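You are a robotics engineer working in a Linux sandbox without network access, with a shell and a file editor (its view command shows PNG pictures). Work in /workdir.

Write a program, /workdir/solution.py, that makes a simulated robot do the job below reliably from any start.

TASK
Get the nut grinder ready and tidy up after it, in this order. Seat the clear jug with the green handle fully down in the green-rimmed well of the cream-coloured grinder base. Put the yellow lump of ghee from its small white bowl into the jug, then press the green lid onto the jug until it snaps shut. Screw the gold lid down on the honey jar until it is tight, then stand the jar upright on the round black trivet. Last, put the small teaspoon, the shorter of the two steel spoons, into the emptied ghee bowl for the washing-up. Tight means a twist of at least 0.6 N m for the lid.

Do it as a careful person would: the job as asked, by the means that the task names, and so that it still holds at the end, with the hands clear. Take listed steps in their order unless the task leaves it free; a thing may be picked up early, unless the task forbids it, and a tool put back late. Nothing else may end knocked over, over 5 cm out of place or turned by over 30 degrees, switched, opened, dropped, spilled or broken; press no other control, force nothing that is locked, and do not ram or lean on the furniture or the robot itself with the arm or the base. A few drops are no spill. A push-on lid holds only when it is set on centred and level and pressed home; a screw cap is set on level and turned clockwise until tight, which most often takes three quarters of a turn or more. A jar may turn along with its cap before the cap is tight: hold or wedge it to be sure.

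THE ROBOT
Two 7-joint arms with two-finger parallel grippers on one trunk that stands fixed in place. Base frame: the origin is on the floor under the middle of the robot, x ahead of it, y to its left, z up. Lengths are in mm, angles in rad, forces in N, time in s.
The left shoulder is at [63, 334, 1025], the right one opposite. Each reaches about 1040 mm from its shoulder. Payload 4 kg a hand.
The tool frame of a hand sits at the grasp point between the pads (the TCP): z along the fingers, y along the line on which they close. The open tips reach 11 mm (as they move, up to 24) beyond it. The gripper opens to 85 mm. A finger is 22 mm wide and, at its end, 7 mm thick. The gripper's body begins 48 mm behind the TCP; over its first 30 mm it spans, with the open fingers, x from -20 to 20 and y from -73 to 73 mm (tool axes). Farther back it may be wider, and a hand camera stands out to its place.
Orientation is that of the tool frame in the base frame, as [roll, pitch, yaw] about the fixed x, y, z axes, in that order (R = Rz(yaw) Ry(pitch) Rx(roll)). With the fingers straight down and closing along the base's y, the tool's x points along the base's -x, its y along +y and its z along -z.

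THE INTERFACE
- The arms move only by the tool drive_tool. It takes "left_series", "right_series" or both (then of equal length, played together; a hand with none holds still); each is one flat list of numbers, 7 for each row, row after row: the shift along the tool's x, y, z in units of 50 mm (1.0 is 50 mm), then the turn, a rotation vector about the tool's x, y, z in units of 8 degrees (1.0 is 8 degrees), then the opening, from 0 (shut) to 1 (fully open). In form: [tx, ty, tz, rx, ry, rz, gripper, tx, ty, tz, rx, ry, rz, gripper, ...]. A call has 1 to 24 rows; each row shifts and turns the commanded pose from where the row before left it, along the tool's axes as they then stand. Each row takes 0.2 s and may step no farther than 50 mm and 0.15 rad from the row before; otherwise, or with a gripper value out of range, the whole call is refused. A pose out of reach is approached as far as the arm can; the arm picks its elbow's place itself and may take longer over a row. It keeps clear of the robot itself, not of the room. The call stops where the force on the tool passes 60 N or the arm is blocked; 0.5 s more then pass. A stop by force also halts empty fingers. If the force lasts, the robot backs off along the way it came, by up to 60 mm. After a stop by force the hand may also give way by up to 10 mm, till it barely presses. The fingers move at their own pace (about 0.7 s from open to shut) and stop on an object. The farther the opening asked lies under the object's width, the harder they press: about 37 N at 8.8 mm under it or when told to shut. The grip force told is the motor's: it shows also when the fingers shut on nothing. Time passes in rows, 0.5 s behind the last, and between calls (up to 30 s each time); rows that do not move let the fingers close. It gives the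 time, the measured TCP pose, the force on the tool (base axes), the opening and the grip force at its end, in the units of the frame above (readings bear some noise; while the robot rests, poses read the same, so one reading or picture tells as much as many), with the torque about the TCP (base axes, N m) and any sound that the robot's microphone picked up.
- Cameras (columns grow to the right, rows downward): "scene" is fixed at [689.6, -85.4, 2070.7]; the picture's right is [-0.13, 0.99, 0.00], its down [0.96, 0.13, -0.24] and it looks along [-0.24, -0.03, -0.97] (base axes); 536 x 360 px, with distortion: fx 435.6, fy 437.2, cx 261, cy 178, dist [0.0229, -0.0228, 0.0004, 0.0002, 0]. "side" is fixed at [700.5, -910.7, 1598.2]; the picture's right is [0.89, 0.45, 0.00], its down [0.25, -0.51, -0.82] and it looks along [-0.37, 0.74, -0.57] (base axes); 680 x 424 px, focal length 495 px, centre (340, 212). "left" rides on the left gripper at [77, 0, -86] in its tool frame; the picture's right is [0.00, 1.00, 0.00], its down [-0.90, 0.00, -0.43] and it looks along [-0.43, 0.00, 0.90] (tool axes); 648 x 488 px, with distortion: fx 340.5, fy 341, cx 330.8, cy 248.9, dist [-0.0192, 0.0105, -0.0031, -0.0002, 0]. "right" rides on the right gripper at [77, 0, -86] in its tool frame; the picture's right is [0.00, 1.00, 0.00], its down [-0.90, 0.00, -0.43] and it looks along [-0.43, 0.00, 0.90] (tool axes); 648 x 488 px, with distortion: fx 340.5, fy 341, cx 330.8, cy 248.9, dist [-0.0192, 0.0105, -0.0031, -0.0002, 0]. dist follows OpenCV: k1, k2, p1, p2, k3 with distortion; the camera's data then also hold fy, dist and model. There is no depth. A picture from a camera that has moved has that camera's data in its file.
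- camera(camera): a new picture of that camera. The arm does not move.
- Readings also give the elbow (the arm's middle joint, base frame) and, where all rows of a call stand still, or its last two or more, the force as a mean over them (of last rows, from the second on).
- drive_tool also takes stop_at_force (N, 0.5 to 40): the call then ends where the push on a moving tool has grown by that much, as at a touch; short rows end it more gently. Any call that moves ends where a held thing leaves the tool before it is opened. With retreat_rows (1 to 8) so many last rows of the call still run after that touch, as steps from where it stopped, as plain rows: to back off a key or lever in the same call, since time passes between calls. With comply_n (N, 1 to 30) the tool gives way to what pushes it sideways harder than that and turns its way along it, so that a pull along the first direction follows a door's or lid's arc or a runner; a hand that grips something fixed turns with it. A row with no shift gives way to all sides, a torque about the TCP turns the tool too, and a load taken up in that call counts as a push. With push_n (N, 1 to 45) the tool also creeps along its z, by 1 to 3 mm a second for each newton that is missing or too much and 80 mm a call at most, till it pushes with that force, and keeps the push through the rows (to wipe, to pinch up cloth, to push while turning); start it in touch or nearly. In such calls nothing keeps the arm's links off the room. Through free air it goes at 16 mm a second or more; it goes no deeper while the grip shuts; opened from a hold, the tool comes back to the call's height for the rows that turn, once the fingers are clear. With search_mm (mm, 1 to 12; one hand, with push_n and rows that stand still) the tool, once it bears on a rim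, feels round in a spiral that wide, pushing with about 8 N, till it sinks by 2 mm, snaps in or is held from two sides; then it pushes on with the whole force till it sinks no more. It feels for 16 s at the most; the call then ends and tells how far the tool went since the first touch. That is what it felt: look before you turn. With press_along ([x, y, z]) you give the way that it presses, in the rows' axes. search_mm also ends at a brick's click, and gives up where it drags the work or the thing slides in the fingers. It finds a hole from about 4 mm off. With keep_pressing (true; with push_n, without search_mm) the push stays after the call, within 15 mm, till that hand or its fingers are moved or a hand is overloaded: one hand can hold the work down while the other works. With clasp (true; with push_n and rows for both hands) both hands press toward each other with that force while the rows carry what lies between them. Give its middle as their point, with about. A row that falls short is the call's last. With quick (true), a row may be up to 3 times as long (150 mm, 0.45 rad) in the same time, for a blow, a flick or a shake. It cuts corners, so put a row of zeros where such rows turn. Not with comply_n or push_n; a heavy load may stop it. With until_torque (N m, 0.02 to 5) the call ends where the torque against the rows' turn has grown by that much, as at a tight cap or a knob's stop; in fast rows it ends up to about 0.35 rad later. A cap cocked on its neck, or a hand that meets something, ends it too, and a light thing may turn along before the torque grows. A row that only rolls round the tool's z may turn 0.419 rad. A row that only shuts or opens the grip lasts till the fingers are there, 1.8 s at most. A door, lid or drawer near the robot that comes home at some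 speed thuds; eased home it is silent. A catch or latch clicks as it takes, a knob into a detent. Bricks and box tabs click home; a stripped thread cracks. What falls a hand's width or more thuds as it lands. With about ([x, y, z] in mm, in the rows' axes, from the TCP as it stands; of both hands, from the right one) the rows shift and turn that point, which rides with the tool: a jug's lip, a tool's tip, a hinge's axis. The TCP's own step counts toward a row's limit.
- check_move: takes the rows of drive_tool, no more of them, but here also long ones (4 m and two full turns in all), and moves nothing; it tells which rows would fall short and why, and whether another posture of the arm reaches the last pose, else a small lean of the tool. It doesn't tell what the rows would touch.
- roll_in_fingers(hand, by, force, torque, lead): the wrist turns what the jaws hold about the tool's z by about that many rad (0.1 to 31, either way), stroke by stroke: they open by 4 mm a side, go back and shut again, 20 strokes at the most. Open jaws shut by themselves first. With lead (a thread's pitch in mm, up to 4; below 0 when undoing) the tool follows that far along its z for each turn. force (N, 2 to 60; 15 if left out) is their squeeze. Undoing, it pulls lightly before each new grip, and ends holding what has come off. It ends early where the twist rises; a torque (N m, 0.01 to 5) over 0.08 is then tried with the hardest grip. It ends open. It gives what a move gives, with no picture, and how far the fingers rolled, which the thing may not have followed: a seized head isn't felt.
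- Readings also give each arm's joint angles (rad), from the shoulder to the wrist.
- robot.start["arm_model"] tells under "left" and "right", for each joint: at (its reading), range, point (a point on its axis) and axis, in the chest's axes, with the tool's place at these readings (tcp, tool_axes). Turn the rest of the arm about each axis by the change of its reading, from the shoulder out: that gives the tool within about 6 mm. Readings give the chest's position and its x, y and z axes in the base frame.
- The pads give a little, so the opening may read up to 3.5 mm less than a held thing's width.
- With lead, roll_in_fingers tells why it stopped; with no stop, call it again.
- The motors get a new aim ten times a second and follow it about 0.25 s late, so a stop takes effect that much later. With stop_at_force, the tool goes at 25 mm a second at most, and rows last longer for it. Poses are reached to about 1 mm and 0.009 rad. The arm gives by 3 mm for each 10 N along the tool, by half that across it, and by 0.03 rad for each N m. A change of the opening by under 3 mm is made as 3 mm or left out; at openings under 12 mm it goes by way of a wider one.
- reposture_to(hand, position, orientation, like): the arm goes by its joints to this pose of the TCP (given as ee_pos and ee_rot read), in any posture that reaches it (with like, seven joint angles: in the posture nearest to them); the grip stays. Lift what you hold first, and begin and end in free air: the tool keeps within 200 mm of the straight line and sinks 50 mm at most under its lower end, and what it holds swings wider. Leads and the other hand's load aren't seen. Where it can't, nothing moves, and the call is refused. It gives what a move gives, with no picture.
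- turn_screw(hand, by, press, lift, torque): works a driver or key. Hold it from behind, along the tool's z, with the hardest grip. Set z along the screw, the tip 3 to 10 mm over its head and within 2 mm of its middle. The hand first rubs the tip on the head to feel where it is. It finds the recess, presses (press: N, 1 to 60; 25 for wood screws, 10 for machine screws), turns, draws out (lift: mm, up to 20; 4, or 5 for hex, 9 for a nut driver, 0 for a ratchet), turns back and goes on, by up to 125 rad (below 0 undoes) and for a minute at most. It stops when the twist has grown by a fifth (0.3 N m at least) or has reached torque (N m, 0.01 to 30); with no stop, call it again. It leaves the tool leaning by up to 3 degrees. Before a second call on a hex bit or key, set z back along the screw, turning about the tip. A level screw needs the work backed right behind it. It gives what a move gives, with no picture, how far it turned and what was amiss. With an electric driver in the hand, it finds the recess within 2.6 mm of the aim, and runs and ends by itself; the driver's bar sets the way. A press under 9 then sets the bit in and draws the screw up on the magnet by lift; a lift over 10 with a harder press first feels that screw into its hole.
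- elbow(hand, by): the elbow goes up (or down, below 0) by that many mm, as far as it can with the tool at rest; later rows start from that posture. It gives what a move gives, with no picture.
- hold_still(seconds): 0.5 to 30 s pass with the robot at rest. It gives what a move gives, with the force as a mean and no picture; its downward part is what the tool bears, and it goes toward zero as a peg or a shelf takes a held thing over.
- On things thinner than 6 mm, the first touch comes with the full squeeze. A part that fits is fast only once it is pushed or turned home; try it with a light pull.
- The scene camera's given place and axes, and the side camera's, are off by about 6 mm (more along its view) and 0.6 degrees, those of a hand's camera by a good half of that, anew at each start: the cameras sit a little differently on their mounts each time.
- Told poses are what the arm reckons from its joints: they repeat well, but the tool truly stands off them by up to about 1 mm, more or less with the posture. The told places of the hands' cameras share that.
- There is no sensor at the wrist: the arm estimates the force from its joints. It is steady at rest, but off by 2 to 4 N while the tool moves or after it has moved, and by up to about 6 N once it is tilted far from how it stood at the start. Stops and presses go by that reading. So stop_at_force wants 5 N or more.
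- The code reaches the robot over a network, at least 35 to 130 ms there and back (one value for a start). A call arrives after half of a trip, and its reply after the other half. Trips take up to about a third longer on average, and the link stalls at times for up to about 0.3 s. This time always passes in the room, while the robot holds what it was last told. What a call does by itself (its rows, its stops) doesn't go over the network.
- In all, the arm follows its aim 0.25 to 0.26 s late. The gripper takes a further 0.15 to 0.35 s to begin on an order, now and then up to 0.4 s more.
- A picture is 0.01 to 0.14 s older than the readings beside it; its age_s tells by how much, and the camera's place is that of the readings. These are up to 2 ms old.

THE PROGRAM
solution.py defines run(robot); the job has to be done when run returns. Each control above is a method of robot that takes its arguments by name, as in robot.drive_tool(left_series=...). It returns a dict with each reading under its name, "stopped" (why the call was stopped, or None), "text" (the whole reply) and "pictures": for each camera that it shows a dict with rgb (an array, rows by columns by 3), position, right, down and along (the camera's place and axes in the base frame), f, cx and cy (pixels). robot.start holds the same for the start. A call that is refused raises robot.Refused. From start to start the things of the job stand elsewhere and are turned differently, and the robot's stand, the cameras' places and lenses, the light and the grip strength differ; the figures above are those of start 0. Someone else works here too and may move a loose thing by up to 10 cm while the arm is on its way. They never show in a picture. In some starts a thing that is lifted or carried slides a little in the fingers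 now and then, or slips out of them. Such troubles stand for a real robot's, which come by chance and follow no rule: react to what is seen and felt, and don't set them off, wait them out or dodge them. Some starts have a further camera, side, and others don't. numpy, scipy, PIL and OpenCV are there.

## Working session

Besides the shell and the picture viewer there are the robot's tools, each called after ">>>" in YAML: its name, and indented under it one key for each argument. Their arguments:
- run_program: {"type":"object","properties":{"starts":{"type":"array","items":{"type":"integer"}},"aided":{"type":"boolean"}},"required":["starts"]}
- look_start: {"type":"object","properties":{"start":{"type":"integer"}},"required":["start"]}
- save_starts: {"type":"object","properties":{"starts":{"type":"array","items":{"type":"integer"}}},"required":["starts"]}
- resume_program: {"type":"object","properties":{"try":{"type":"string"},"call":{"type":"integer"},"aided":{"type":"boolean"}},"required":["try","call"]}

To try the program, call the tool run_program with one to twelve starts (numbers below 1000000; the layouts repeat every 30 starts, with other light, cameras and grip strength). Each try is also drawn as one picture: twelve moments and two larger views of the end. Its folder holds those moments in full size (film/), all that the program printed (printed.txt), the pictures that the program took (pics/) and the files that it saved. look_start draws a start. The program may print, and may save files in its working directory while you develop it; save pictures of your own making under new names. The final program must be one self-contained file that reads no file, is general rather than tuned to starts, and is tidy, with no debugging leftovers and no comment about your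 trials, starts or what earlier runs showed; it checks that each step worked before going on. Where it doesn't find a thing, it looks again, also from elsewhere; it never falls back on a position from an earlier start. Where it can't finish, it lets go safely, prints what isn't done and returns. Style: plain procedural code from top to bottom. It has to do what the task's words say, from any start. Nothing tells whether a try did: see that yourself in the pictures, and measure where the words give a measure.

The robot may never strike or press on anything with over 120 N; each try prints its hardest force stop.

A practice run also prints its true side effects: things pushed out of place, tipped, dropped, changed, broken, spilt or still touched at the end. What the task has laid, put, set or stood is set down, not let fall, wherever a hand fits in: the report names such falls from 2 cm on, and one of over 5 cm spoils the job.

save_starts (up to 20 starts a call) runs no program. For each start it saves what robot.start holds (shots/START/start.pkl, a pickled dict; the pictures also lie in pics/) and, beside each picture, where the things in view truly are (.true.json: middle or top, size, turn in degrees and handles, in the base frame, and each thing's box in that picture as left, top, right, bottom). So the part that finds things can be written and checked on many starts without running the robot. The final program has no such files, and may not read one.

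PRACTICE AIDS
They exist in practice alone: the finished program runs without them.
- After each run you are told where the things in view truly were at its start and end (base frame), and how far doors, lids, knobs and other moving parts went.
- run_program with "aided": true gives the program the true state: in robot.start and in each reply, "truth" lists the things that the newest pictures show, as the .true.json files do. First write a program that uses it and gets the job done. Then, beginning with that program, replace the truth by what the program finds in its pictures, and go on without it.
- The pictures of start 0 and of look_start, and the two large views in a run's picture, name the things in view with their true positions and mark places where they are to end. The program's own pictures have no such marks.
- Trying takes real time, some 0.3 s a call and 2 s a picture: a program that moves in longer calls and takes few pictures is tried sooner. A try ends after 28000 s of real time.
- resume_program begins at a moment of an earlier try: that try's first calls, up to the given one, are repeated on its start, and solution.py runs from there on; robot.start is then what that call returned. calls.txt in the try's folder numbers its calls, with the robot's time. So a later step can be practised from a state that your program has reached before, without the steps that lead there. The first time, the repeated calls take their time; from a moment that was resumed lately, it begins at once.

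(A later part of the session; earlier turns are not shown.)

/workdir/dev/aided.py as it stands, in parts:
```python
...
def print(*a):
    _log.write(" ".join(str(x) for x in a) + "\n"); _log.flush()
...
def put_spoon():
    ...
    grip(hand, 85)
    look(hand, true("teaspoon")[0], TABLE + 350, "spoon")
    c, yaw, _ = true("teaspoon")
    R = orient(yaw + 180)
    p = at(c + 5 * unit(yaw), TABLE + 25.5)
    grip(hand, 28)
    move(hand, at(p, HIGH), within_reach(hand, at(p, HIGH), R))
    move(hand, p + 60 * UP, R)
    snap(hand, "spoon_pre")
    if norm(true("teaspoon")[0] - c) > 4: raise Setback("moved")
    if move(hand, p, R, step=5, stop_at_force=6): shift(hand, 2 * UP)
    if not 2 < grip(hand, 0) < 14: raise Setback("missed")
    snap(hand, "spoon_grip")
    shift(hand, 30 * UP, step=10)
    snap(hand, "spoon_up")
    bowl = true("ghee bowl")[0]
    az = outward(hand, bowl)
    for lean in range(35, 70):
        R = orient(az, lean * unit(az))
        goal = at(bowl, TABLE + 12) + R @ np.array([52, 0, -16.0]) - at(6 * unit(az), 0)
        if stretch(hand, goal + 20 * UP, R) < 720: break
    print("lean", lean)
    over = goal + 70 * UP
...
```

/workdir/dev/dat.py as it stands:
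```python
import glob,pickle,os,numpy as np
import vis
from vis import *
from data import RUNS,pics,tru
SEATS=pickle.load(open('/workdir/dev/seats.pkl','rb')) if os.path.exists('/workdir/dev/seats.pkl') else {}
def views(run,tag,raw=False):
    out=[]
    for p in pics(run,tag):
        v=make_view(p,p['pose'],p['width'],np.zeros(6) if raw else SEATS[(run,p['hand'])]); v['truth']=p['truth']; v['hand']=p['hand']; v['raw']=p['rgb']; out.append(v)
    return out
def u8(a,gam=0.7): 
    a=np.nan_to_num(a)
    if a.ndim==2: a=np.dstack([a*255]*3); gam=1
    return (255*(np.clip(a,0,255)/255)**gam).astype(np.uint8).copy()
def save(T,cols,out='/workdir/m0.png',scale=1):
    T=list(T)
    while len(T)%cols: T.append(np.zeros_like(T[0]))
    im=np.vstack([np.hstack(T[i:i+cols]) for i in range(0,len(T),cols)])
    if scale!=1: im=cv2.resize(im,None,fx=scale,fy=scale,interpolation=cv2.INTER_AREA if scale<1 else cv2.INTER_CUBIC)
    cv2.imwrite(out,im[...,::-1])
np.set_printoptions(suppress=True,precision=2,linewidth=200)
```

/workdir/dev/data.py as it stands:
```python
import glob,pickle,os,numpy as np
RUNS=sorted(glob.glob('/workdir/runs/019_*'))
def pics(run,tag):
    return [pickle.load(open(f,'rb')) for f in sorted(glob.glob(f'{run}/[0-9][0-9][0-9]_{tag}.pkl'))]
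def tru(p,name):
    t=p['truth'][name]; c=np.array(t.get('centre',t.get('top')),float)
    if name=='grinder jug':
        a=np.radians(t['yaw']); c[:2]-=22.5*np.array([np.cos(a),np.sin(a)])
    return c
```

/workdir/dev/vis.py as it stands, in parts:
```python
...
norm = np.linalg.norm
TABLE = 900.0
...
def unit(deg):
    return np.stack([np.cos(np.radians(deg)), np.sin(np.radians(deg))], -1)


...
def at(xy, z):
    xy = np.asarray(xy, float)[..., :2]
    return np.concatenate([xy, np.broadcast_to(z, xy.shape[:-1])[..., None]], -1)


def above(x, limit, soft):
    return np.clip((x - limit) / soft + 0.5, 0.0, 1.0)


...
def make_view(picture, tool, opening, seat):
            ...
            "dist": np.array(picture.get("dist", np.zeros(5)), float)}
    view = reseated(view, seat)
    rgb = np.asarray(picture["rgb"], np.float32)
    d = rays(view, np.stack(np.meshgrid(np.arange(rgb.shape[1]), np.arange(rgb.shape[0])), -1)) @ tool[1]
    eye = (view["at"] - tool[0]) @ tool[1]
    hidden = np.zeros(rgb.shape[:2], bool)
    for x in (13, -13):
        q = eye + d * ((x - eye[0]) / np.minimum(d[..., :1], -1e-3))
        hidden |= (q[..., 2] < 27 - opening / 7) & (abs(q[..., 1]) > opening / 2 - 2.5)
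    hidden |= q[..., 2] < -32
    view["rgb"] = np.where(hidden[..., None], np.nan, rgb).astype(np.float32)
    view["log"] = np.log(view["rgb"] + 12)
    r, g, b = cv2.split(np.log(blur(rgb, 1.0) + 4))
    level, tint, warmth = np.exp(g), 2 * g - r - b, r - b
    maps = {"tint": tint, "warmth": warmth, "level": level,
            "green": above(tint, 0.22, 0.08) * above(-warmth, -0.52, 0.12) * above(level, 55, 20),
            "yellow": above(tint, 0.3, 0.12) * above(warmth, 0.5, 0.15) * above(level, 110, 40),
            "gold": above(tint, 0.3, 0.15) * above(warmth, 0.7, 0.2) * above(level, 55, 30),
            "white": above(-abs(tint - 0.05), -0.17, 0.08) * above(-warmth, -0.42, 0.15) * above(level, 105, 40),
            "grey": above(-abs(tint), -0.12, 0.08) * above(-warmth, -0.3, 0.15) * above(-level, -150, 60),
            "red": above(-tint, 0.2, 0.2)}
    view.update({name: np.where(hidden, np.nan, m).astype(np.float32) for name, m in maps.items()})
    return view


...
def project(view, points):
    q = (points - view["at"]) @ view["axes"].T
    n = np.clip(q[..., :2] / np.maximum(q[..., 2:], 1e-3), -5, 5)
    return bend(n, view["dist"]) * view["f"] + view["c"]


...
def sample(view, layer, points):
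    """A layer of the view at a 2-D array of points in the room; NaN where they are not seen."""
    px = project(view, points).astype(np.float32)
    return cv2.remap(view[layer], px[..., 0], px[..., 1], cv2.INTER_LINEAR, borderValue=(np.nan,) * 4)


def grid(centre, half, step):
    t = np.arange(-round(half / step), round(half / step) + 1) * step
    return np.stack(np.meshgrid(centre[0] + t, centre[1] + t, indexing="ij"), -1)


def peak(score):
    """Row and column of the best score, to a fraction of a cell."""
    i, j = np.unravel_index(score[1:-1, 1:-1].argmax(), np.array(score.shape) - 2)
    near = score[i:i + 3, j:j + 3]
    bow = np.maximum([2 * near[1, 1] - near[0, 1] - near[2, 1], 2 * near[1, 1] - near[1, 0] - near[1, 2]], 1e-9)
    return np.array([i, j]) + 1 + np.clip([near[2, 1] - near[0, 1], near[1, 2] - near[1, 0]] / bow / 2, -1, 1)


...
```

View /workdir/m0.png

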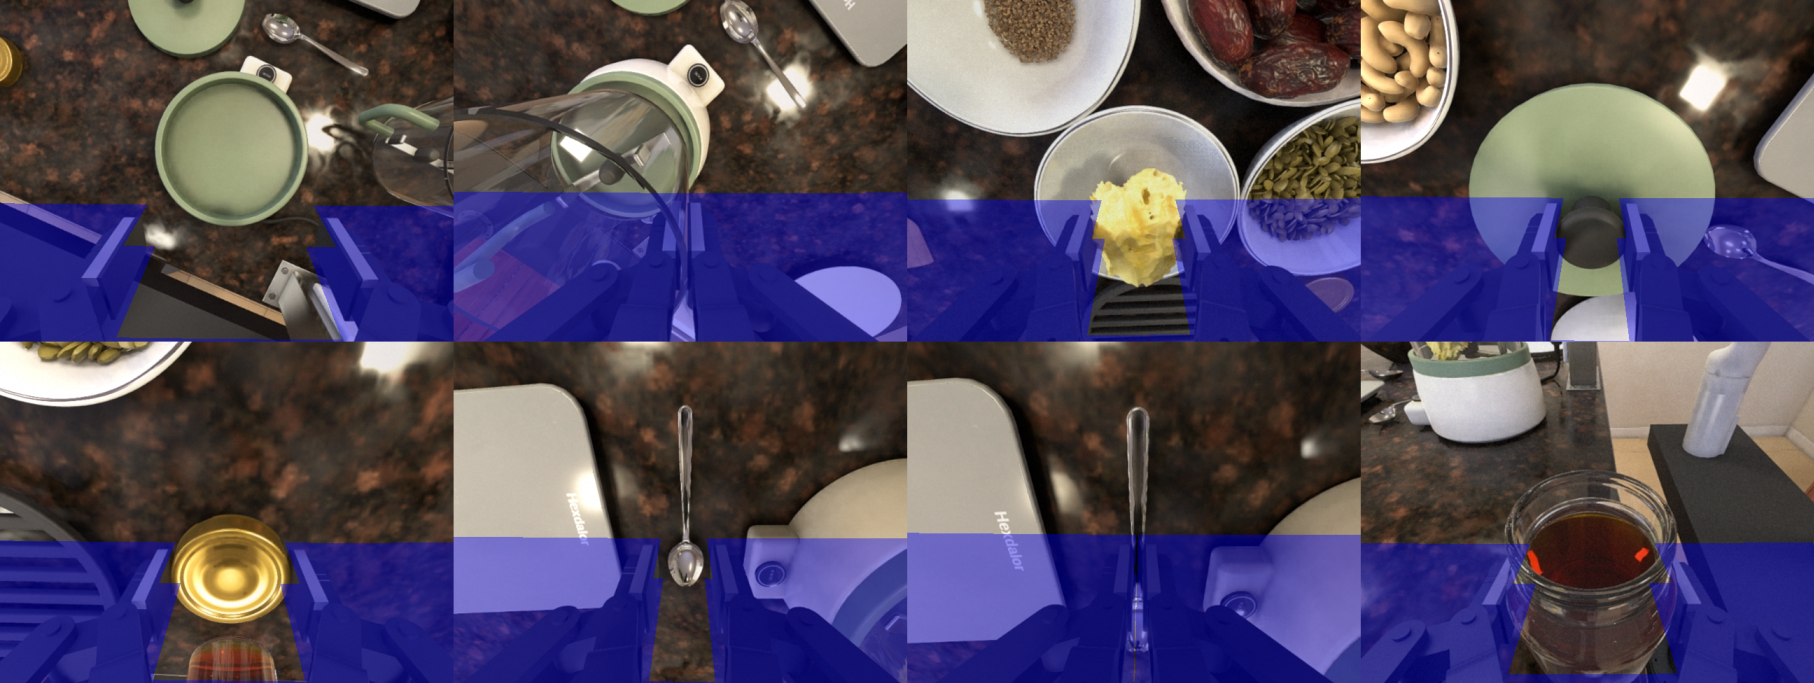

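```bash
cd /workdir/dev; python - <<'E'
s=open('vis.py').read()
s=s.replace("""        hidden |= (q[..., 2] < 27 - opening / 7) & (abs(q[..., 1]) > opening / 2 - 2.5)
""","""        out = abs(q[..., 1]) - opening / 2
        hidden |= (q[..., 2] < 27 - opening / 7) & (out > -2.5) & (out < 15 + 1.5 * np.maximum(10 - q[..., 2], 0))
""")
s+='''

# ---------------------------------------------------------------- round things

# Rings are (height, radius); patches are (height, inner radius, outer radius, colour, weight).
SHAPES = {
    "well": ([(88, 66), (88, 60)], [(88, 0, 14, "green", 0.5), (88, 45, 64, "green", 0.5), (88, 70, 76, "green", -0.5)]),
    "green lid": ([(10, 66.7), (35, 16.5)], [(10, 35, 63, "green", 0.7), (35, 0, 13, "green", -0.7)]),
    "gold lid": ([(13, 29.7)], [(13, 18, 28, "gold", 0.7), (13, 35, 42, "gold", -0.7)]),
    "trivet": ([(18, 80), (18, 71)], [(18, 73, 78, "grey", 0.3)]),
    "jar": ([(96, 26.5), (96, 23.5)], [(55, 0, 18, "red", 0.3)]),
    "jug": ([(110, 62), (110, 59)], []),
    "bowl": ([(49, 57.3)], [(49, 44, 54, "white", 0.3), (26, 0, 19, "yellow", 0.7), (30, 32, 40, "white", 0.5)]),
}


def edge_field(views, points, step):
    """Edges at the points, summed over the views: cos and sin of twice their direction, and the count of views."""
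    total = np.zeros(points.shape[:2] + (3,), np.float32)
    for view in views:
        image = sample(view, "log", points)
        gx, gy = (cv2.Sobel(image, -1, *order) / 8 for order in ((0, 1), (1, 0)))
        faint = 0.1 * np.minimum(step * view["f"][0] / norm(points - view["at"], axis=-1), 1.0)
        strength = (gx * gx + gy * gy).sum(-1) + faint ** 2
        total += np.nan_to_num(np.dstack([(gx * gx - gy * gy).sum(-1), 2 * (gx * gy).sum(-1), strength])
                               / strength[..., None])
    return total


def colour_field(views, points, colour):
    """A colour at the points, summed over the views, and the count of views."""
    values = np.array([sample(view, colour, points) for view in views])
    return np.dstack([np.nansum(values, 0), np.isfinite(values).sum(0)]).astype(np.float32)


def gather(field, kernels):
    """Mean of a field's layers under their kernels; the last layer counts the views, and little seen counts little."""
    sums = [cv2.filter2D(field[..., k], -1, kernel.astype(np.float32), borderType=cv2.BORDER_CONSTANT)
            for k, kernel in enumerate(kernels)]
    return sum(sums[:-1]) / np.maximum(sums[-1], 0.35 * sums[-1] + 0.45 * kernels[-1].sum())


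def shape_score(views, shape, cells, step, foot=TABLE):
    """How well a round thing fits the views, for each cell as its middle."""
    rings, patches = shape
    score = 0
    for height in sorted({h for h, _ in rings}):
        radii = [r for h, r in rings if h == height]
        offset = grid((0, 0), max(radii) + 2 * step, step)
        band = sum(np.maximum(1 - abs(norm(offset, axis=-1) - r) / step, 0) for r in radii)
        turn = 2 * np.arctan2(offset[..., 1], offset[..., 0])
        field = edge_field(views, at(cells, foot + height), step)
        score = score + gather(field, [band * np.cos(turn), band * np.sin(turn), band]) * len(radii) / len(rings)
    for height, inner, outer, colour, weight in patches:
        radius = norm(grid((0, 0), outer, step), axis=-1)
        band = (radius >= inner) & (radius <= outer)
        score = score + weight * gather(colour_field(views, at(cells, foot + height), colour), [band, band])
    return score
'''
open('vis.py','w').write(s)
E
cat > g1.py <<'E'
from dat import *
import time,sys
NAMES={'well':'grinder well','green lid':'grinder lid','gold lid':'lid','trivet':'trivet','jar':'honey jar','jug':'grinder jug','bowl':'ghee bowl'}
which=sys.argv[1:] or list(NAMES)
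print(which)
step=2.0
cells=grid((520,0),700,step)[170:-150]
for run in RUNS:
    V=views(run,'survey_right')+views(run,'survey_left')
    s=''; t=time.time()
    for n in which:
        sc=shape_score(V,SHAPES[n],cells,step)
        xy=cells[0,0]+step*peak(sc); tr=tru(V[-1],NAMES[n])[:2]
        d=norm(cells-tr,axis=-1)
        s+=f' | {norm(xy-tr):.1f} {sc[d<4].max():.2f}/{sc[d>20].max():.2f}'
    print(run[-3:],s,f'{time.time()-t:.0f}s')
E
python g1.py
```

```text
['well', 'green lid', 'gold lid', 'trivet', 'jar', 'jug', 'bowl']
102  | 1.2 1.58/0.94 | 1.0 1.46/0.35 | 1.5 1.42/0.71 | 0.9 0.95/0.51 | 1.7 0.71/0.52 | 1.6 0.45/0.38 | 1.6 1.97/1.67 6s
104  | 0.9 1.50/0.85 | 0.7 1.39/0.32 | 0.9 1.42/0.64 | 1.4 0.94/0.47 | 1.7 0.77/0.58 | 998.7 0.47/0.52 | 0.5 1.90/1.70 6s
105  | 0.8 1.57/0.91 | 0.5 1.46/0.30 | 0.4 1.45/0.70 | 0.8 0.97/0.53 | 1.4 0.73/0.50 | 1.4 0.45/0.42 | 0.6 1.93/1.67 6s
107  | 0.9 1.52/0.90 | 0.2 1.40/0.35 | 0.1 1.38/0.74 | 0.5 0.94/0.48 | 0.3 0.74/0.52 | 0.5 0.46/0.44 | 1.2 2.07/1.70 6s
108  | 0.8 1.58/0.93 | 0.3 1.52/0.31 | 0.1 1.41/0.79 | 0.7 0.93/0.46 | 2.1 0.73/0.47 | 0.9 0.49/0.40 | 0.4 2.07/1.71 5s
109  | 0.6 1.64/0.94 | 0.5 1.46/0.38 | 0.6 1.42/0.77 | 0.4 0.97/0.53 | 0.5 0.67/0.56 | 1.1 0.46/0.42 | 0.5 2.08/1.69 5s
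110  | 0.4 1.54/0.90 | 0.7 1.41/0.33 | 0.3 1.54/0.83 | 1.4 0.93/0.66 | 1.8 0.73/0.44 | 0.8 0.48/0.44 | 0.7 2.03/1.70 5s
111  | 0.9 1.51/0.84 | 0.7 1.34/0.32 | 1.1 1.43/0.50 | 0.6 1.01/0.46 | 1.6 0.73/0.52 | 1000.8 0.46/0.48 | 0.3 1.74/1.70 5s
112  | 1.2 1.59/0.93 | 1.6 1.44/0.38 | 1.0 1.37/0.56 | 0.8 0.98/0.47 | 3.3 0.74/0.48 | 1038.0 0.44/0.48 | 1.5 1.78/1.66 5s
117  | 0.9 1.58/0.91 | 0.7 1.49/0.39 | 0.8 1.47/0.61 | 1.6 0.98/0.59 | 1.1 0.67/0.48 | 1014.4 0.47/0.51 | 1.0 1.97/1.67 6s
119  | 0.6 1.63/0.89 | 0.4 1.44/0.34 | 0.3 1.51/0.82 | 0.5 0.94/0.70 | 0.7 0.80/0.43 | 0.3 0.51/0.45 | 0.2 2.11/1.68 6s
125  | 0.2 1.66/0.97 | 0.9 1.47/0.35 | 0.3 1.38/0.73 | 0.9 0.90/0.45 | 1.4 0.86/0.49 | 238.8 0.44/0.46 | 0.5 1.86/1.64 6s
```

```bash
cd /workdir/dev; cat > g2.py <<'E'
from dat import *
NAMES={'well':('grinder well',(60,100),(45,85)),'green lid':('grinder lid',(0,40),(10,72)),'gold lid':('lid',(0,24),(5,36)),'trivet':('trivet',(0,26),(62,88)),'jar':('honey jar',(0,104),(15,42)),'jug':('grinder jug',(0,120),(3,70)),'bowl':('ghee bowl',(30,60),(44,64))}
acc={}
for run in RUNS[:8]:
    V=views(run,'survey_right')+views(run,'survey_left')
    for n,(tn,zr,rr) in NAMES.items():
        c=tru(V[-1],tn)[:2]
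        cells=grid(c,8+rr[1]+6,1.0)
        sc=shape_score(V,SHAPES[n],cells,1.0); d=norm(cells-c,axis=-1); sc[d>5]=-1
        c=cells[0,0]+peak(sc)
        cells=grid(c,rr[1]+2,0.75); off=cells-c; r=norm(off,axis=-1); t=2*np.arctan2(off[...,1],off[...,0])
        zs=np.linspace(*zr,31); rs=np.arange(rr[0],rr[1],0.5); idx=np.round((r-rr[0])/0.5).astype(int); ok=(idx>=0)&(idx<len(rs))
        M=[]
        for z in zs:
            f=edge_field(V,at(cells,900+z),0.75); e=f[...,0]*np.cos(t)+f[...,1]*np.sin(t)
            M.append(np.bincount(idx[ok],e[ok],len(rs))/np.maximum(np.bincount(idx[ok],f[...,2][ok],len(rs)),1))
        acc.setdefault(n,[]).append((zs,rs,np.array(M)))
import matplotlib; matplotlib.use('Agg'); import matplotlib.pyplot as plt
fig,ax=plt.subplots(2,4,figsize=(18,9))
for a,(n,L) in zip(ax.ravel(),acc.items()):
    zs,rs,_=L[0]; m=a.pcolormesh(rs,zs,np.mean([l[2] for l in L],0),cmap='turbo'); a.set_title(n); plt.colorbar(m)
plt.tight_layout(); plt.savefig('/workdir/m0.png',dpi=90)
E
python g2.py
```

```text
Traceback (most recent call last):
  File "/workdir/dev/g2.py", line 18, in <module>
    import matplotlib; matplotlib.use('Agg'); import matplotlib.pyplot as plt
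    ^^^^^^^^^^^^^^^^^
ModuleNotFoundError: No module named 'matplotlib'
```

View /workdir/m0.png

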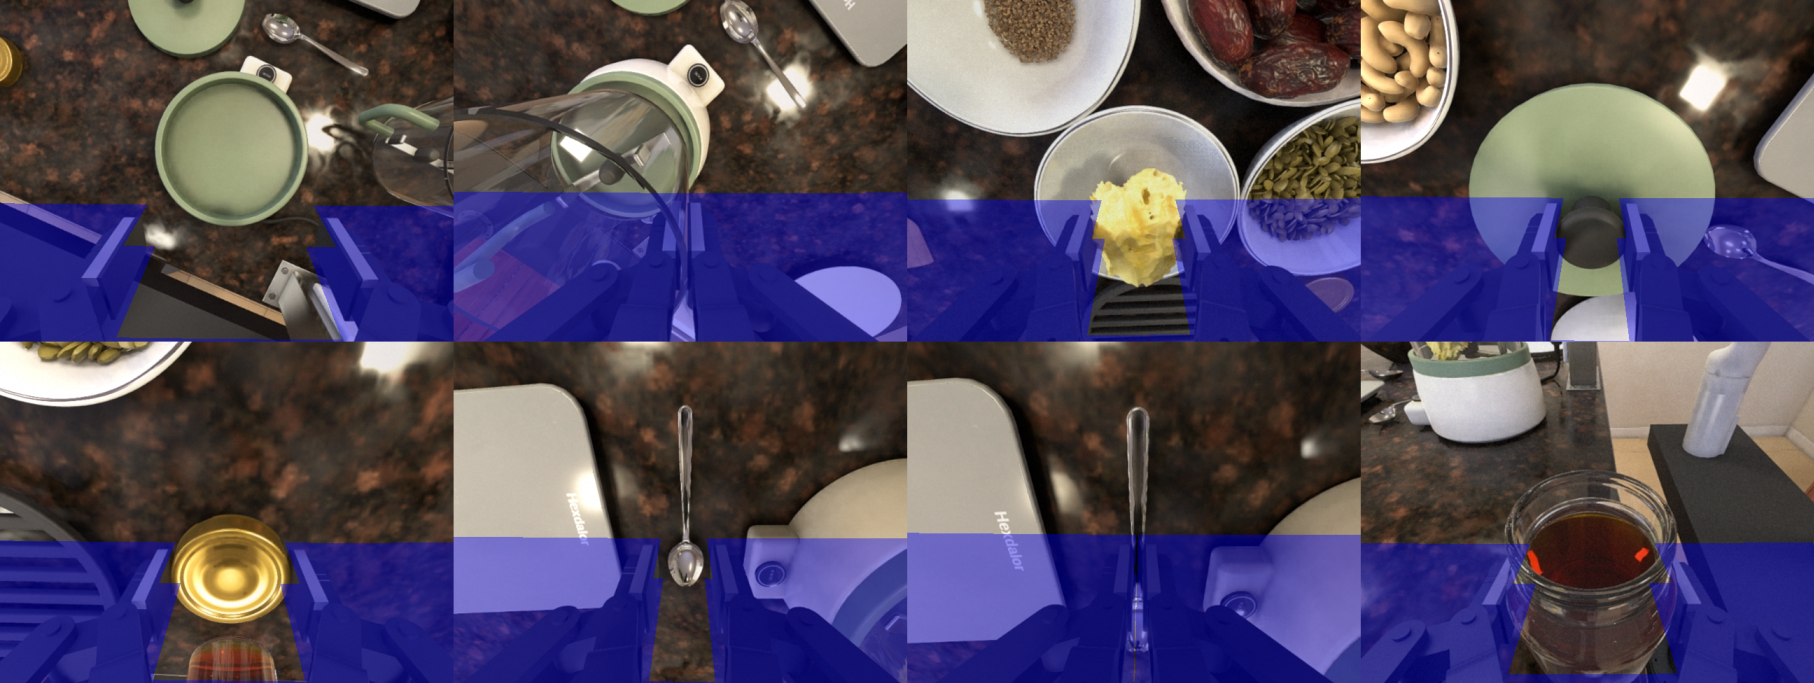

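```bash
cd /workdir/dev; cat >> dat.py <<'E'
def heat(M,xs,ys,title,W=440,H=440,lo=None,hi=None):
    lo=M.min() if lo is None else lo; hi=M.max() if hi is None else hi
    im=cv2.applyColorMap(cv2.resize((np.clip((M-lo)/(hi-lo),0,1)*255).astype(np.uint8)[::-1],(W,H),interpolation=cv2.INTER_NEAREST),cv2.COLORMAP_TURBO)[...,::-1].copy()
    im=cv2.copyMakeBorder(im,20,20,30,5,cv2.BORDER_CONSTANT,value=(255,255,255))
    cv2.putText(im,f'{title} {lo:.2f}..{hi:.2f}',(30,14),0,0.5,(0,0,0),1)
    st=5 if xs[-1]-xs[0]<50 else 10
    for x in np.arange(np.ceil(xs[0]/st)*st,xs[-1],st):
        u=int(30+W*((x-xs[0])/(xs[1]-xs[0])+0.5)/len(xs)); cv2.line(im,(u,20),(u,H+24),(0,0,0),1); cv2.putText(im,f'{x:.0f}',(u-8,H+36),0,0.4,(0,0,0),1)
    st=5 if ys[-1]-ys[0]<50 else 10
    for y in np.arange(np.ceil(ys[0]/st)*st,ys[-1],st):
        u=int(20+H-H*((y-ys[0])/(ys[1]-ys[0])+0.5)/len(ys)); cv2.line(im,(26,u),(W+30,u),(0,0,0),1); cv2.putText(im,f'{y:.0f}',(0,u+4),0,0.4,(0,0,0),1)
    return im
E
python - <<'E'
s=open('g2.py').read()
s=s[:s.index('import matplotlib')]+"save([heat(np.mean([l[2] for l in L],0),L[0][1],L[0][0],n) for n,L in acc.items()],4)\n"
open('g2.py','w').write(s)
E
python g2.py
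```

```text
(no output)
```

View /workdir/m0.png

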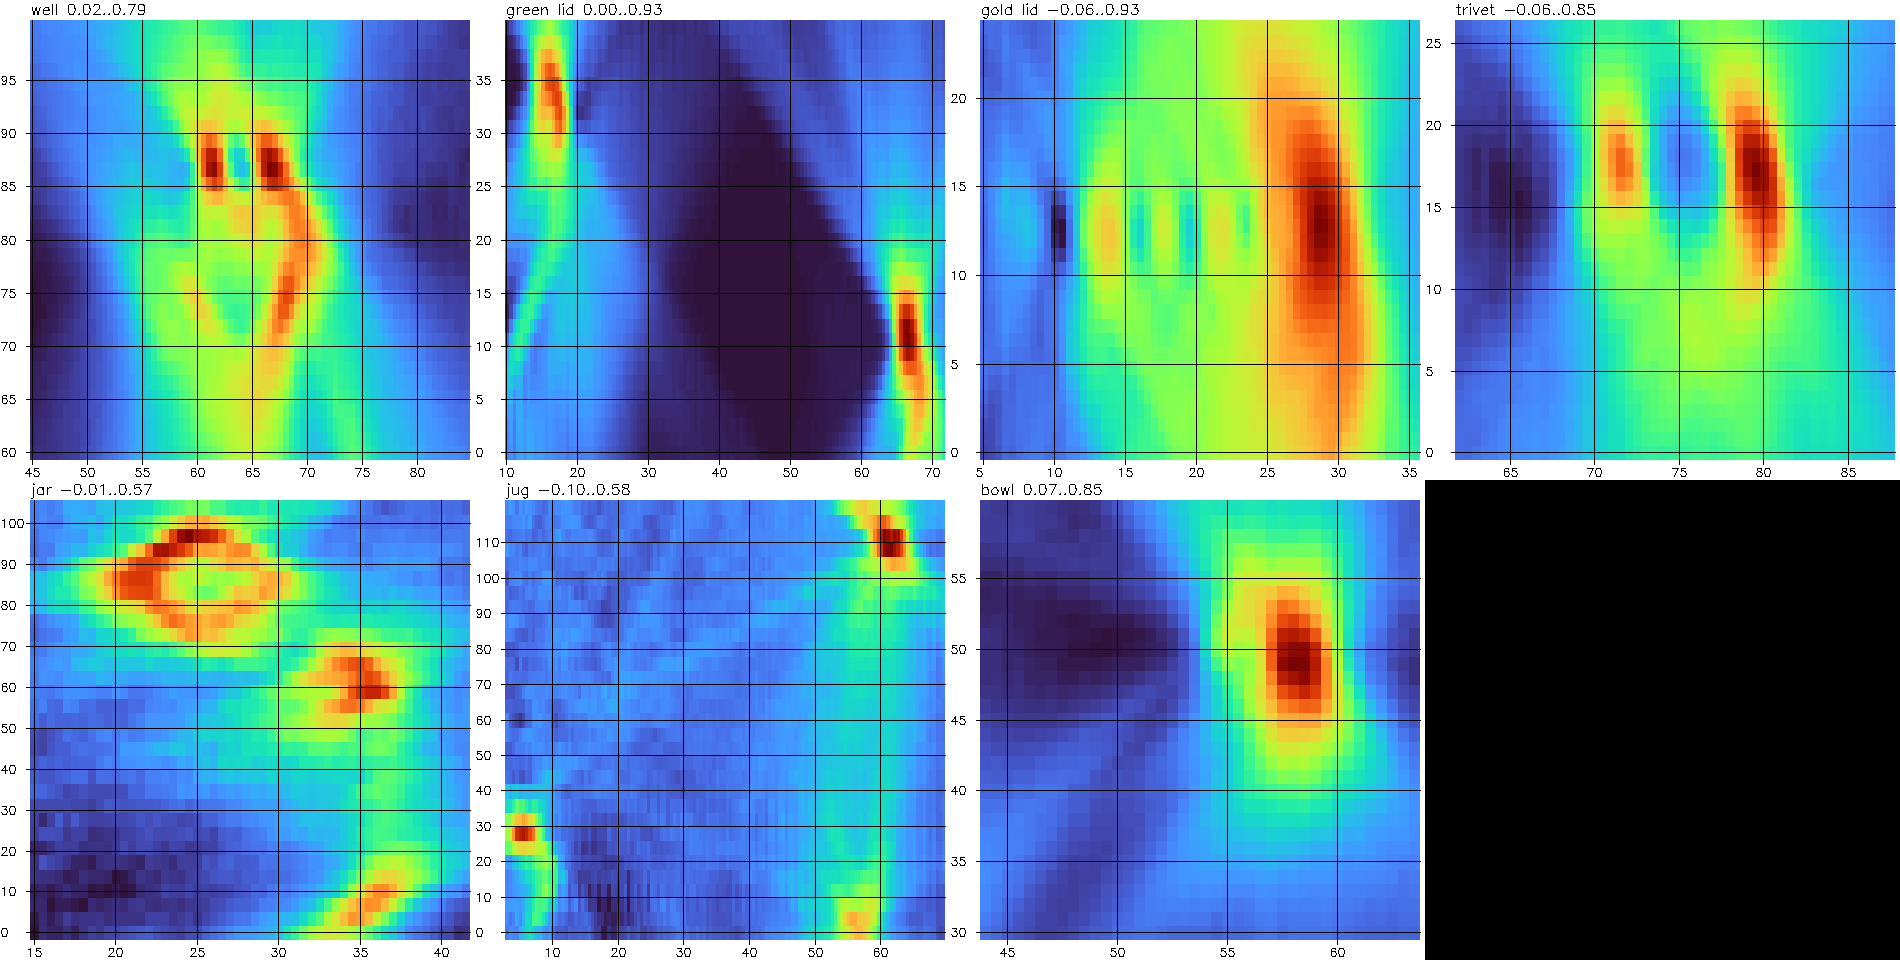

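```bash
cd /workdir/dev; cat > g3.py <<'E'
from dat import *
T=[]
for run in RUNS:
    V=views(run,'survey_right')+views(run,'survey_left')
    tr=V[-1]['truth']; s=run[-3:]
    for n,z,r in [('ghee lump',928,18),('cashew bowl',935,25),('pistachio bowl',935,25),('lid',913,24),('honey jar',955,16)]:
        if n not in tr: s+=' | --'; continue
        c=tru(V[-1],n); P=at(grid(c,r*0.8,2),z)
        s+=' | '+' '.join('%.2f'%np.nanmedian([sample(v,l,P) for v in V]) for l in ('tint','warmth','yellow'))+' %.0f'%np.nanmedian([sample(v,'level',P) for v in V])
    print(s)
    c=tru(V[-1],'teaspoon'); P=at(grid(c,110,0.75),908)
    A=np.array([sample(v,'rgb',P) for v in V])
    T.append(u8(np.nanmedian(A,0)))
save(T,6)
E
python g3.py 2>/dev/null
```

```text
102 | 0.42 0.52 0.61 226 | 0.22 0.59 0.00 170 | -- | 0.52 0.95 1.00 167 | -0.27 0.50 0.00 53
104 | 0.41 0.51 0.55 241 | 0.19 0.60 0.00 176 | -- | 0.45 0.97 1.00 156 | -0.30 0.50 0.00 63
105 | 0.41 0.54 0.74 191 | 0.19 0.60 0.00 142 | 0.19 0.70 0.00 127 | 0.50 0.97 0.72 124 | -0.23 0.37 0.00 47
107 | 0.46 0.64 1.00 230 | 0.20 0.64 0.00 167 | 0.18 0.73 0.00 144 | 0.50 0.95 1.00 166 | -0.69 0.75 0.00 24
108 | 0.47 0.62 1.00 226 | 0.25 0.70 0.02 165 | 0.23 0.81 0.00 145 | 0.53 0.99 1.00 161 | -0.21 0.51 0.00 47
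109 | 0.45 0.59 0.98 222 | 0.21 0.61 0.00 159 | -- | 0.50 0.95 1.00 161 | -0.22 0.41 0.00 62
110 | 0.46 0.61 1.00 236 | 0.22 0.68 0.00 168 | 0.20 0.78 0.00 146 | 0.52 1.04 1.00 162 | -0.26 0.46 0.00 47
111 | 0.34 0.39 0.00 246 | 0.20 0.54 0.00 186 | -- | 0.50 0.99 1.00 175 | -0.21 0.41 0.00 58
112 | 0.35 0.40 0.01 250 | 0.23 0.54 0.00 201 | 0.25 0.67 0.02 179 | 0.52 0.90 1.00 184 | -0.22 0.54 0.00 57
117 | 0.43 0.53 0.69 232 | 0.22 0.56 0.00 168 | 0.21 0.66 0.00 146 | 0.55 0.94 1.00 158 | -0.18 0.36 0.00 65
119 | 0.47 0.66 1.00 228 | 0.22 0.68 0.00 157 | 0.21 0.78 0.00 135 | 0.53 1.01 1.00 157 | -0.70 0.87 0.00 25
125 | 0.42 0.54 0.73 244 | 0.24 0.68 0.00 179 | 0.24 0.78 0.01 161 | 0.53 0.95 1.00 184 | -0.68 0.88 0.00 26
```

View /workdir/m0.png

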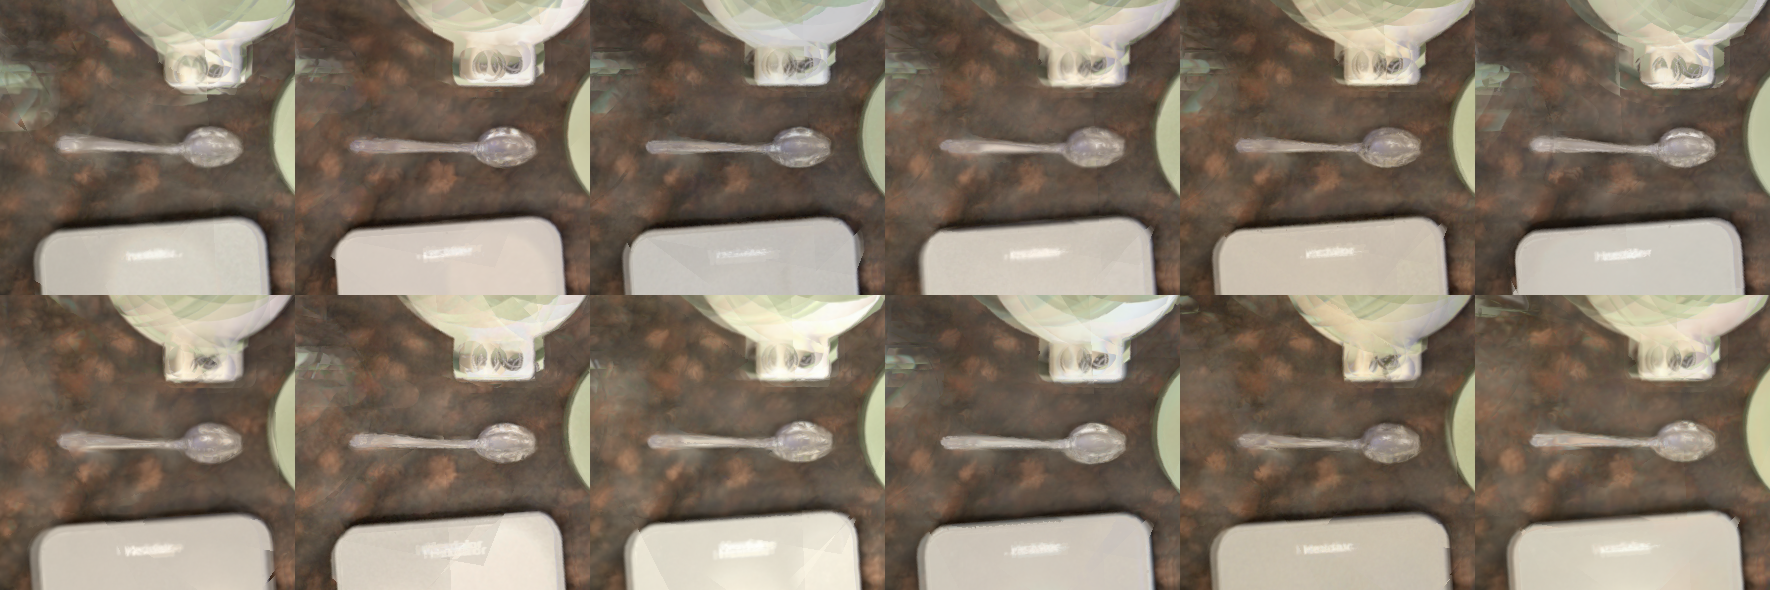

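```bash
cd /workdir/dev; cat > g4.py <<'E'
from dat import *
rows=[]
res=0.2
def avg(tags,name,z,u0,u1,w):
    A=[]
    for run in RUNS:
        for t in tags:
            for v in views(run,t)[:1]:
                c=tru(v,name); y=v['truth'][name]['yaw']
                U,W=np.meshgrid(np.arange(u0,u1,res),np.arange(-w,w,res))
                P=at(c[:2]+U[...,None]*unit(y)+W[...,None]*unit(y+90),z)
                A.append(sample(v,'rgb',P))
    im=u8(np.nanmean(A,0))
    for u in range(u0,u1,10):
        for k in range(-w,w,5): cv2.circle(im,(int((u-u0)/res),int((k+w)/res)),1,(255,0,0) if u%50 and k else (0,255,0),-1)
    cv2.putText(im,f'{tags} z{z} from {u0}',(3,14),0,0.5,(0,255,255),1)
    return im
save([avg(['spoon'],'teaspoon',908,-80,80,20),avg(['spoon_pre'],'teaspoon',908,-80,80,20),avg(['spoon_pre'],'teaspoon',912,-80,80,20),avg(['spoon_up'],'teaspoon',942,-80,80,20),
 avg(['jug'],'grinder jug',995,-20,140,20),avg(['survey_right'],'grinder jug',995,-20,140,20)],2)
E
python g4.py 2>/dev/null
```

```text
(no output)
```

View /workdir/m0.png

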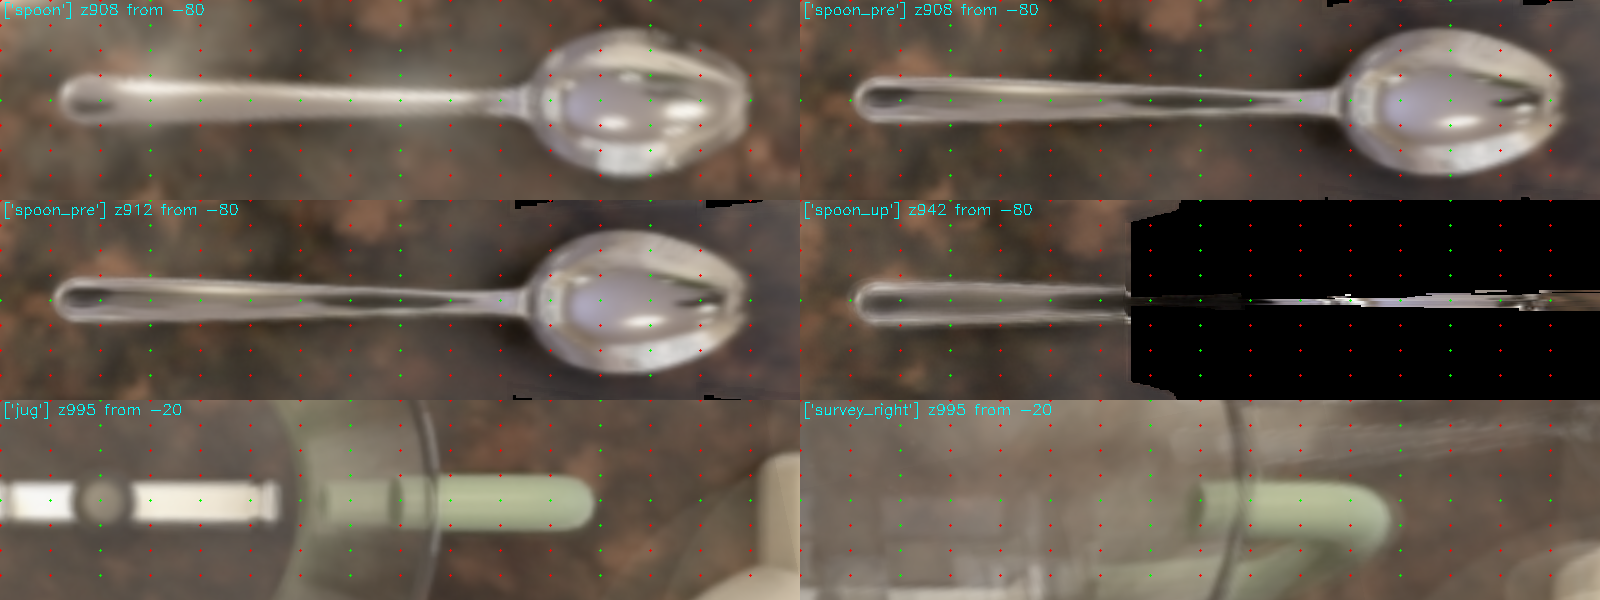

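```bash
cd /workdir/dev; python - <<'E'
s=open('vis.py').read()
s=s.replace('''"yellow": above(tint, 0.3, 0.12) * above(warmth, 0.5, 0.15) * above(level, 110, 40),''','''"yellow": above(tint, 0.29, 0.08) * above(tint - 0.47 * warmth, 0, 0.08) * above(np.exp(r) - np.exp(b), 62, 20),''')
i=s.index('SHAPES = {'); j=s.index('def edge_field')
s=s[:i]+'''SHAPES = {
    "well": ([(87, 66.7), (87, 61.3)], [(87, 0, 14, "green", 0.5), (87, 45, 64, "green", 0.5), (87, 71, 76, "green", -0.5)]),
    "green lid": ([(11.5, 66.6), (34, 16.7)], [(11, 35, 63, "green", 0.7), (35, 0, 13, "green", -0.7)]),
    "gold lid": ([(13, 28.8), (13, 13.8)], [(13, 18, 28, "gold", 0.7), (13, 35, 42, "gold", -0.7)]),
    "trivet": ([(17, 79.6), (17, 71.6)], [(17, 73, 78, "grey", 0.3)]),
    "jar": ([(96, 25.5), (96, 23.5), (60, 35.5)], [(55, 0, 18, "red", 0.25), (55, 42, 52, "red", -0.25)]),
    "jug": ([(110, 62.5), (110, 59.8)], []),
    "bowl": ([(49.5, 58.2)], [(49, 46, 55, "white", 0.3)]),
    "ghee": ([], [(28, 0, 20, "yellow", 1.0), (28, 38, 46, "yellow", -1.0)]),
}
# Half the teaspoon's width along its length, from the end of the handle to the tip.
SPOON = ([-69.5, -68, -64, -50, -20, 0, 20, 24, 27, 32, 38, 46, 54, 61, 67, 70],
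         [0, 3, 4.5, 4.5, 3.5, 2.7, 2.4, 3.2, 8, 11.7, 13.7, 14.6, 13.3, 10.5, 6, 0])


'''+s[j:]
s+='''

def handle_of(views, centre, foot):
    """Direction of the jug's green handle, and how plainly it shows."""
    turns = np.arange(0.0, 360.0)
    points = at(centre + unit(turns)[:, None] * np.arange(68, 92, 2)[:, None], foot + 93)
    green = colour_field(views, points, "green").sum(1)
    green = green[:, 0] / np.maximum(green[:, 1], 6)
    bar = sum(np.roll(green, k) for k in range(-3, 4)) / 7
    score = bar - (np.roll(bar, 12) + np.roll(bar, -12)) / 2
    return turns[score.argmax()], score.max()


def best_fit(views, name, centre, half, foot=TABLE):
    """The best place for a round thing within half of centre, and its score."""
    rings, patches = SHAPES[name]
    margin = max([r for _, r in rings] + [p[2] for p in patches]) + 4
    if half > 8:
        cells = grid(centre, half + margin, 2.0)
        score = shape_score(views, SHAPES[name], cells, 2.0, foot)
        score[norm(cells - centre, axis=-1) > half] = -9
        tops = np.argwhere(score == cv2.dilate(score, np.ones((9, 9))))
        tops = sorted(tops, key=lambda ij: -score[tuple(ij)])[:25 if name == "jug" else 3]
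        if name == "jug":
            tops = sorted(tops, key=lambda ij: -score[tuple(ij)] - handle_of(views, cells[tuple(ij)], foot)[1])[:3]
        return max((best_fit(views, name, cells[tuple(ij)], 4, foot) for ij in tops), key=lambda fit: fit[1])
    cells = grid(centre, half + margin, 0.7)
    score = shape_score(views, SHAPES[name], cells, 0.7, foot)
    inner = slice(int(margin / 0.7), -int(margin / 0.7))
    cells, score = cells[inner, inner], score[inner, inner]
    place = cells[0, 0] + 0.7 * peak(score)
    return place, score.max() + (0.5 * handle_of(views, place, foot)[1] if name == "jug" else 0)


def spoon_outline(turn):
    """Points round the teaspoon, for its head pointing along turn, and twice the direction of their normals."""
    corners = np.array(SPOON, float).T
    length = np.concatenate([[0], np.cumsum(norm(np.diff(corners, axis=0), axis=1))])
    side = np.stack([np.interp(np.arange(0, length[-1], 1.0), length, corners[:, k]) for k in (0, 1)], -1)
    points = np.concatenate([side, side[:0:-1] * [1, -1]]) @ np.array([unit(turn), unit(turn + 90)])
    along = np.roll(points, 1, 0) - np.roll(points, -1, 0)
    return points, 2 * np.arctan2(along[:, 0], -along[:, 1])


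def best_spoon(views, centre, half):
    """The best place and direction for the teaspoon within half of centre, and its score."""
    cells = grid(centre, half + 76, 1.5)
    field = edge_field(views, at(cells, TABLE + 11), 1.5)
    fits = []
    for turn in range(0, 360, 4):
        points, normals = spoon_outline(turn)
        kernels = np.zeros((3, 101, 101))
        for kernel, value in zip(kernels, (np.cos(normals), np.sin(normals), 1.0)):
            np.add.at(kernel, tuple(np.round(points.T / 1.5).astype(int) + 50), value)
        score = np.where(norm(cells - centre, axis=-1) > half, -9, gather(field, kernels))
        fits.append((score.max(), *cells.reshape(-1, 2)[score.argmax()], turn))
    return fits
'''
open('vis.py','w').write(s)
E
cat > g5.py <<'E'
from dat import *
import time,sys
NAMES={'well':'grinder well','green lid':'grinder lid','gold lid':'lid','trivet':'trivet','jar':'honey jar','jug':'grinder jug','bowl':'ghee bowl','ghee':'ghee lump'}
J=[('well','well'),('jug','jug'),('jug','jug_pre'),('bowl','ghee'),('ghee','ghee'),('ghee','ghee_pre'),('green lid','glid'),('green lid','glid_pre'),('trivet','trivet'),('jar','jar'),('jar','jar_pre'),('jar','jar_grip'),('gold lid','lid'),('gold lid','lid_pre'),('bowl','bowl'),('bowl','spoon_over')]
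for n,tag in J:
    E=[];sc=[];fa=[]; t=time.time()
    for run in RUNS:
        for v in views(run,tag)[:1]:
            tr=tru(v,NAMES[n])[:2]
            p,s=best_fit([v],n,tr+[3,2],12 if tag!='ghee' else 20)
            E.append(p-tr); sc.append(s)
            cells=grid(tr,200,2.0); m=shape_score([v],SHAPES[n],cells,2.0); d=norm(cells-tr,axis=-1); fa.append(m[(d>12)&(d<110)].max())
    E=np.array(E)
    print(f'{n:9s} {tag:10s} mean {E.mean(0)} sd {E.std(0)} max {norm(E,axis=1).max():.1f} score {min(sc):.2f}..{max(sc):.2f} false<{max(fa):.2f}  {(time.time()-t)/len(E):.1f}s')
E
python g5.py
```

```text
well      well       mean [-0.2   0.04] sd [0.34 0.44] max 1.2 score 1.77..1.90 false<1.28  0.3s
jug       jug        mean [-0.6   0.75] sd [0.46 0.49] max 2.0 score 1.05..1.20 false<0.29  0.2s
jug       jug_pre    mean [0.02 0.61] sd [0.7 0.7] max 2.1 score 0.33..1.17 false<0.39  0.2s
bowl      ghee       mean [0.1  0.51] sd [0.38 0.6 ] max 1.4 score 1.11..1.21 false<0.65  0.2s
ghee      ghee       mean [-0.98 -2.14] sd [2.5  2.97] max 8.3 score 0.94..1.00 false<0.91  0.1s
ghee      ghee_pre   mean [ 2.33 -0.27] sd [2.15 2.15] max 7.3 score 0.97..1.00 false<1.00  0.1s
green lid glid       mean [-0.5   0.13] sd [0.45 0.46] max 1.6 score 1.44..1.58 false<0.60  0.2s
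green lid glid_pre   mean [-0.25 -0.03] sd [0.41 0.38] max 1.1 score 1.41..1.54 false<0.67  0.3s
trivet    trivet     mean [-0.03  0.78] sd [0.51 0.45] max 1.5 score 1.04..1.12 false<0.64  0.2s
jar       jar        mean [-0.29  0.64] sd [1.4  0.72] max 5.1 score 0.68..0.82 false<0.52  0.2s
jar       jar_pre    mean [0.09 2.05] sd [1.15 1.54] max 5.1 score 0.52..0.61 false<0.53  0.2s
jar       jar_grip   mean [0.   0.24] sd [1.01 0.89] max 2.3 score 0.62..0.71 false<0.43  0.2s
gold lid  lid        mean [-0.54  0.07] sd [0.45 0.4 ] max 1.5 score 1.45..1.49 false<0.58  0.1s
gold lid  lid_pre    mean [-0.42  0.03] sd [0.52 0.32] max 1.6 score 0.89..1.46 false<0.64  0.1s
bowl      bowl       mean [-0.14  0.68] sd [0.56 0.55] max 1.7 score 1.18..1.23 false<0.73  0.1s
bowl      spoon_over mean [4.2  0.24] sd [13.2   5.37] max 21.1 score 0.00..0.10 false<0.76  0.1s
```

```bash
cd /workdir/dev; cat > g6.py <<'E'
from dat import *
T=[]
def circ(im,v,c,z,r,o,s,col=(0,255,255)):
    for p in project(v,at(c+r*unit(np.arange(0,360,10.)),z)):
        cv2.circle(im,tuple(np.round((p-o+0.5)*s-0.5).astype(int)),1,col,-1)
for tag,h in (('jar',65),('jar_pre',120),('jar_grip',160)):
    for run in [RUNS[k] for k in (1,3,6,8,10)]:
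        v=views(run,tag)[0]; c=tru(v,'honey jar')[:2]
        m=project(v,at(c,955. if tag!='jar_grip' else 985.)).round().astype(int); o=m-h; s=380/(2*h)
        im=cv2.resize(u8(cv2.getRectSubPix(v['raw'],(2*h,2*h),(float(o[0]+h-0.5),float(o[1]+h-0.5)))),(380,380),interpolation=cv2.INTER_CUBIC)
        if len(T)%5>=3:
            for z,r in ((996,25.5),(996,23),(960,35.5),(907,35)): circ(im,v,c,z,r,o,s)
        T.append(im)
save(T,5)
E
python g6.py
```

```text
(no output)
```

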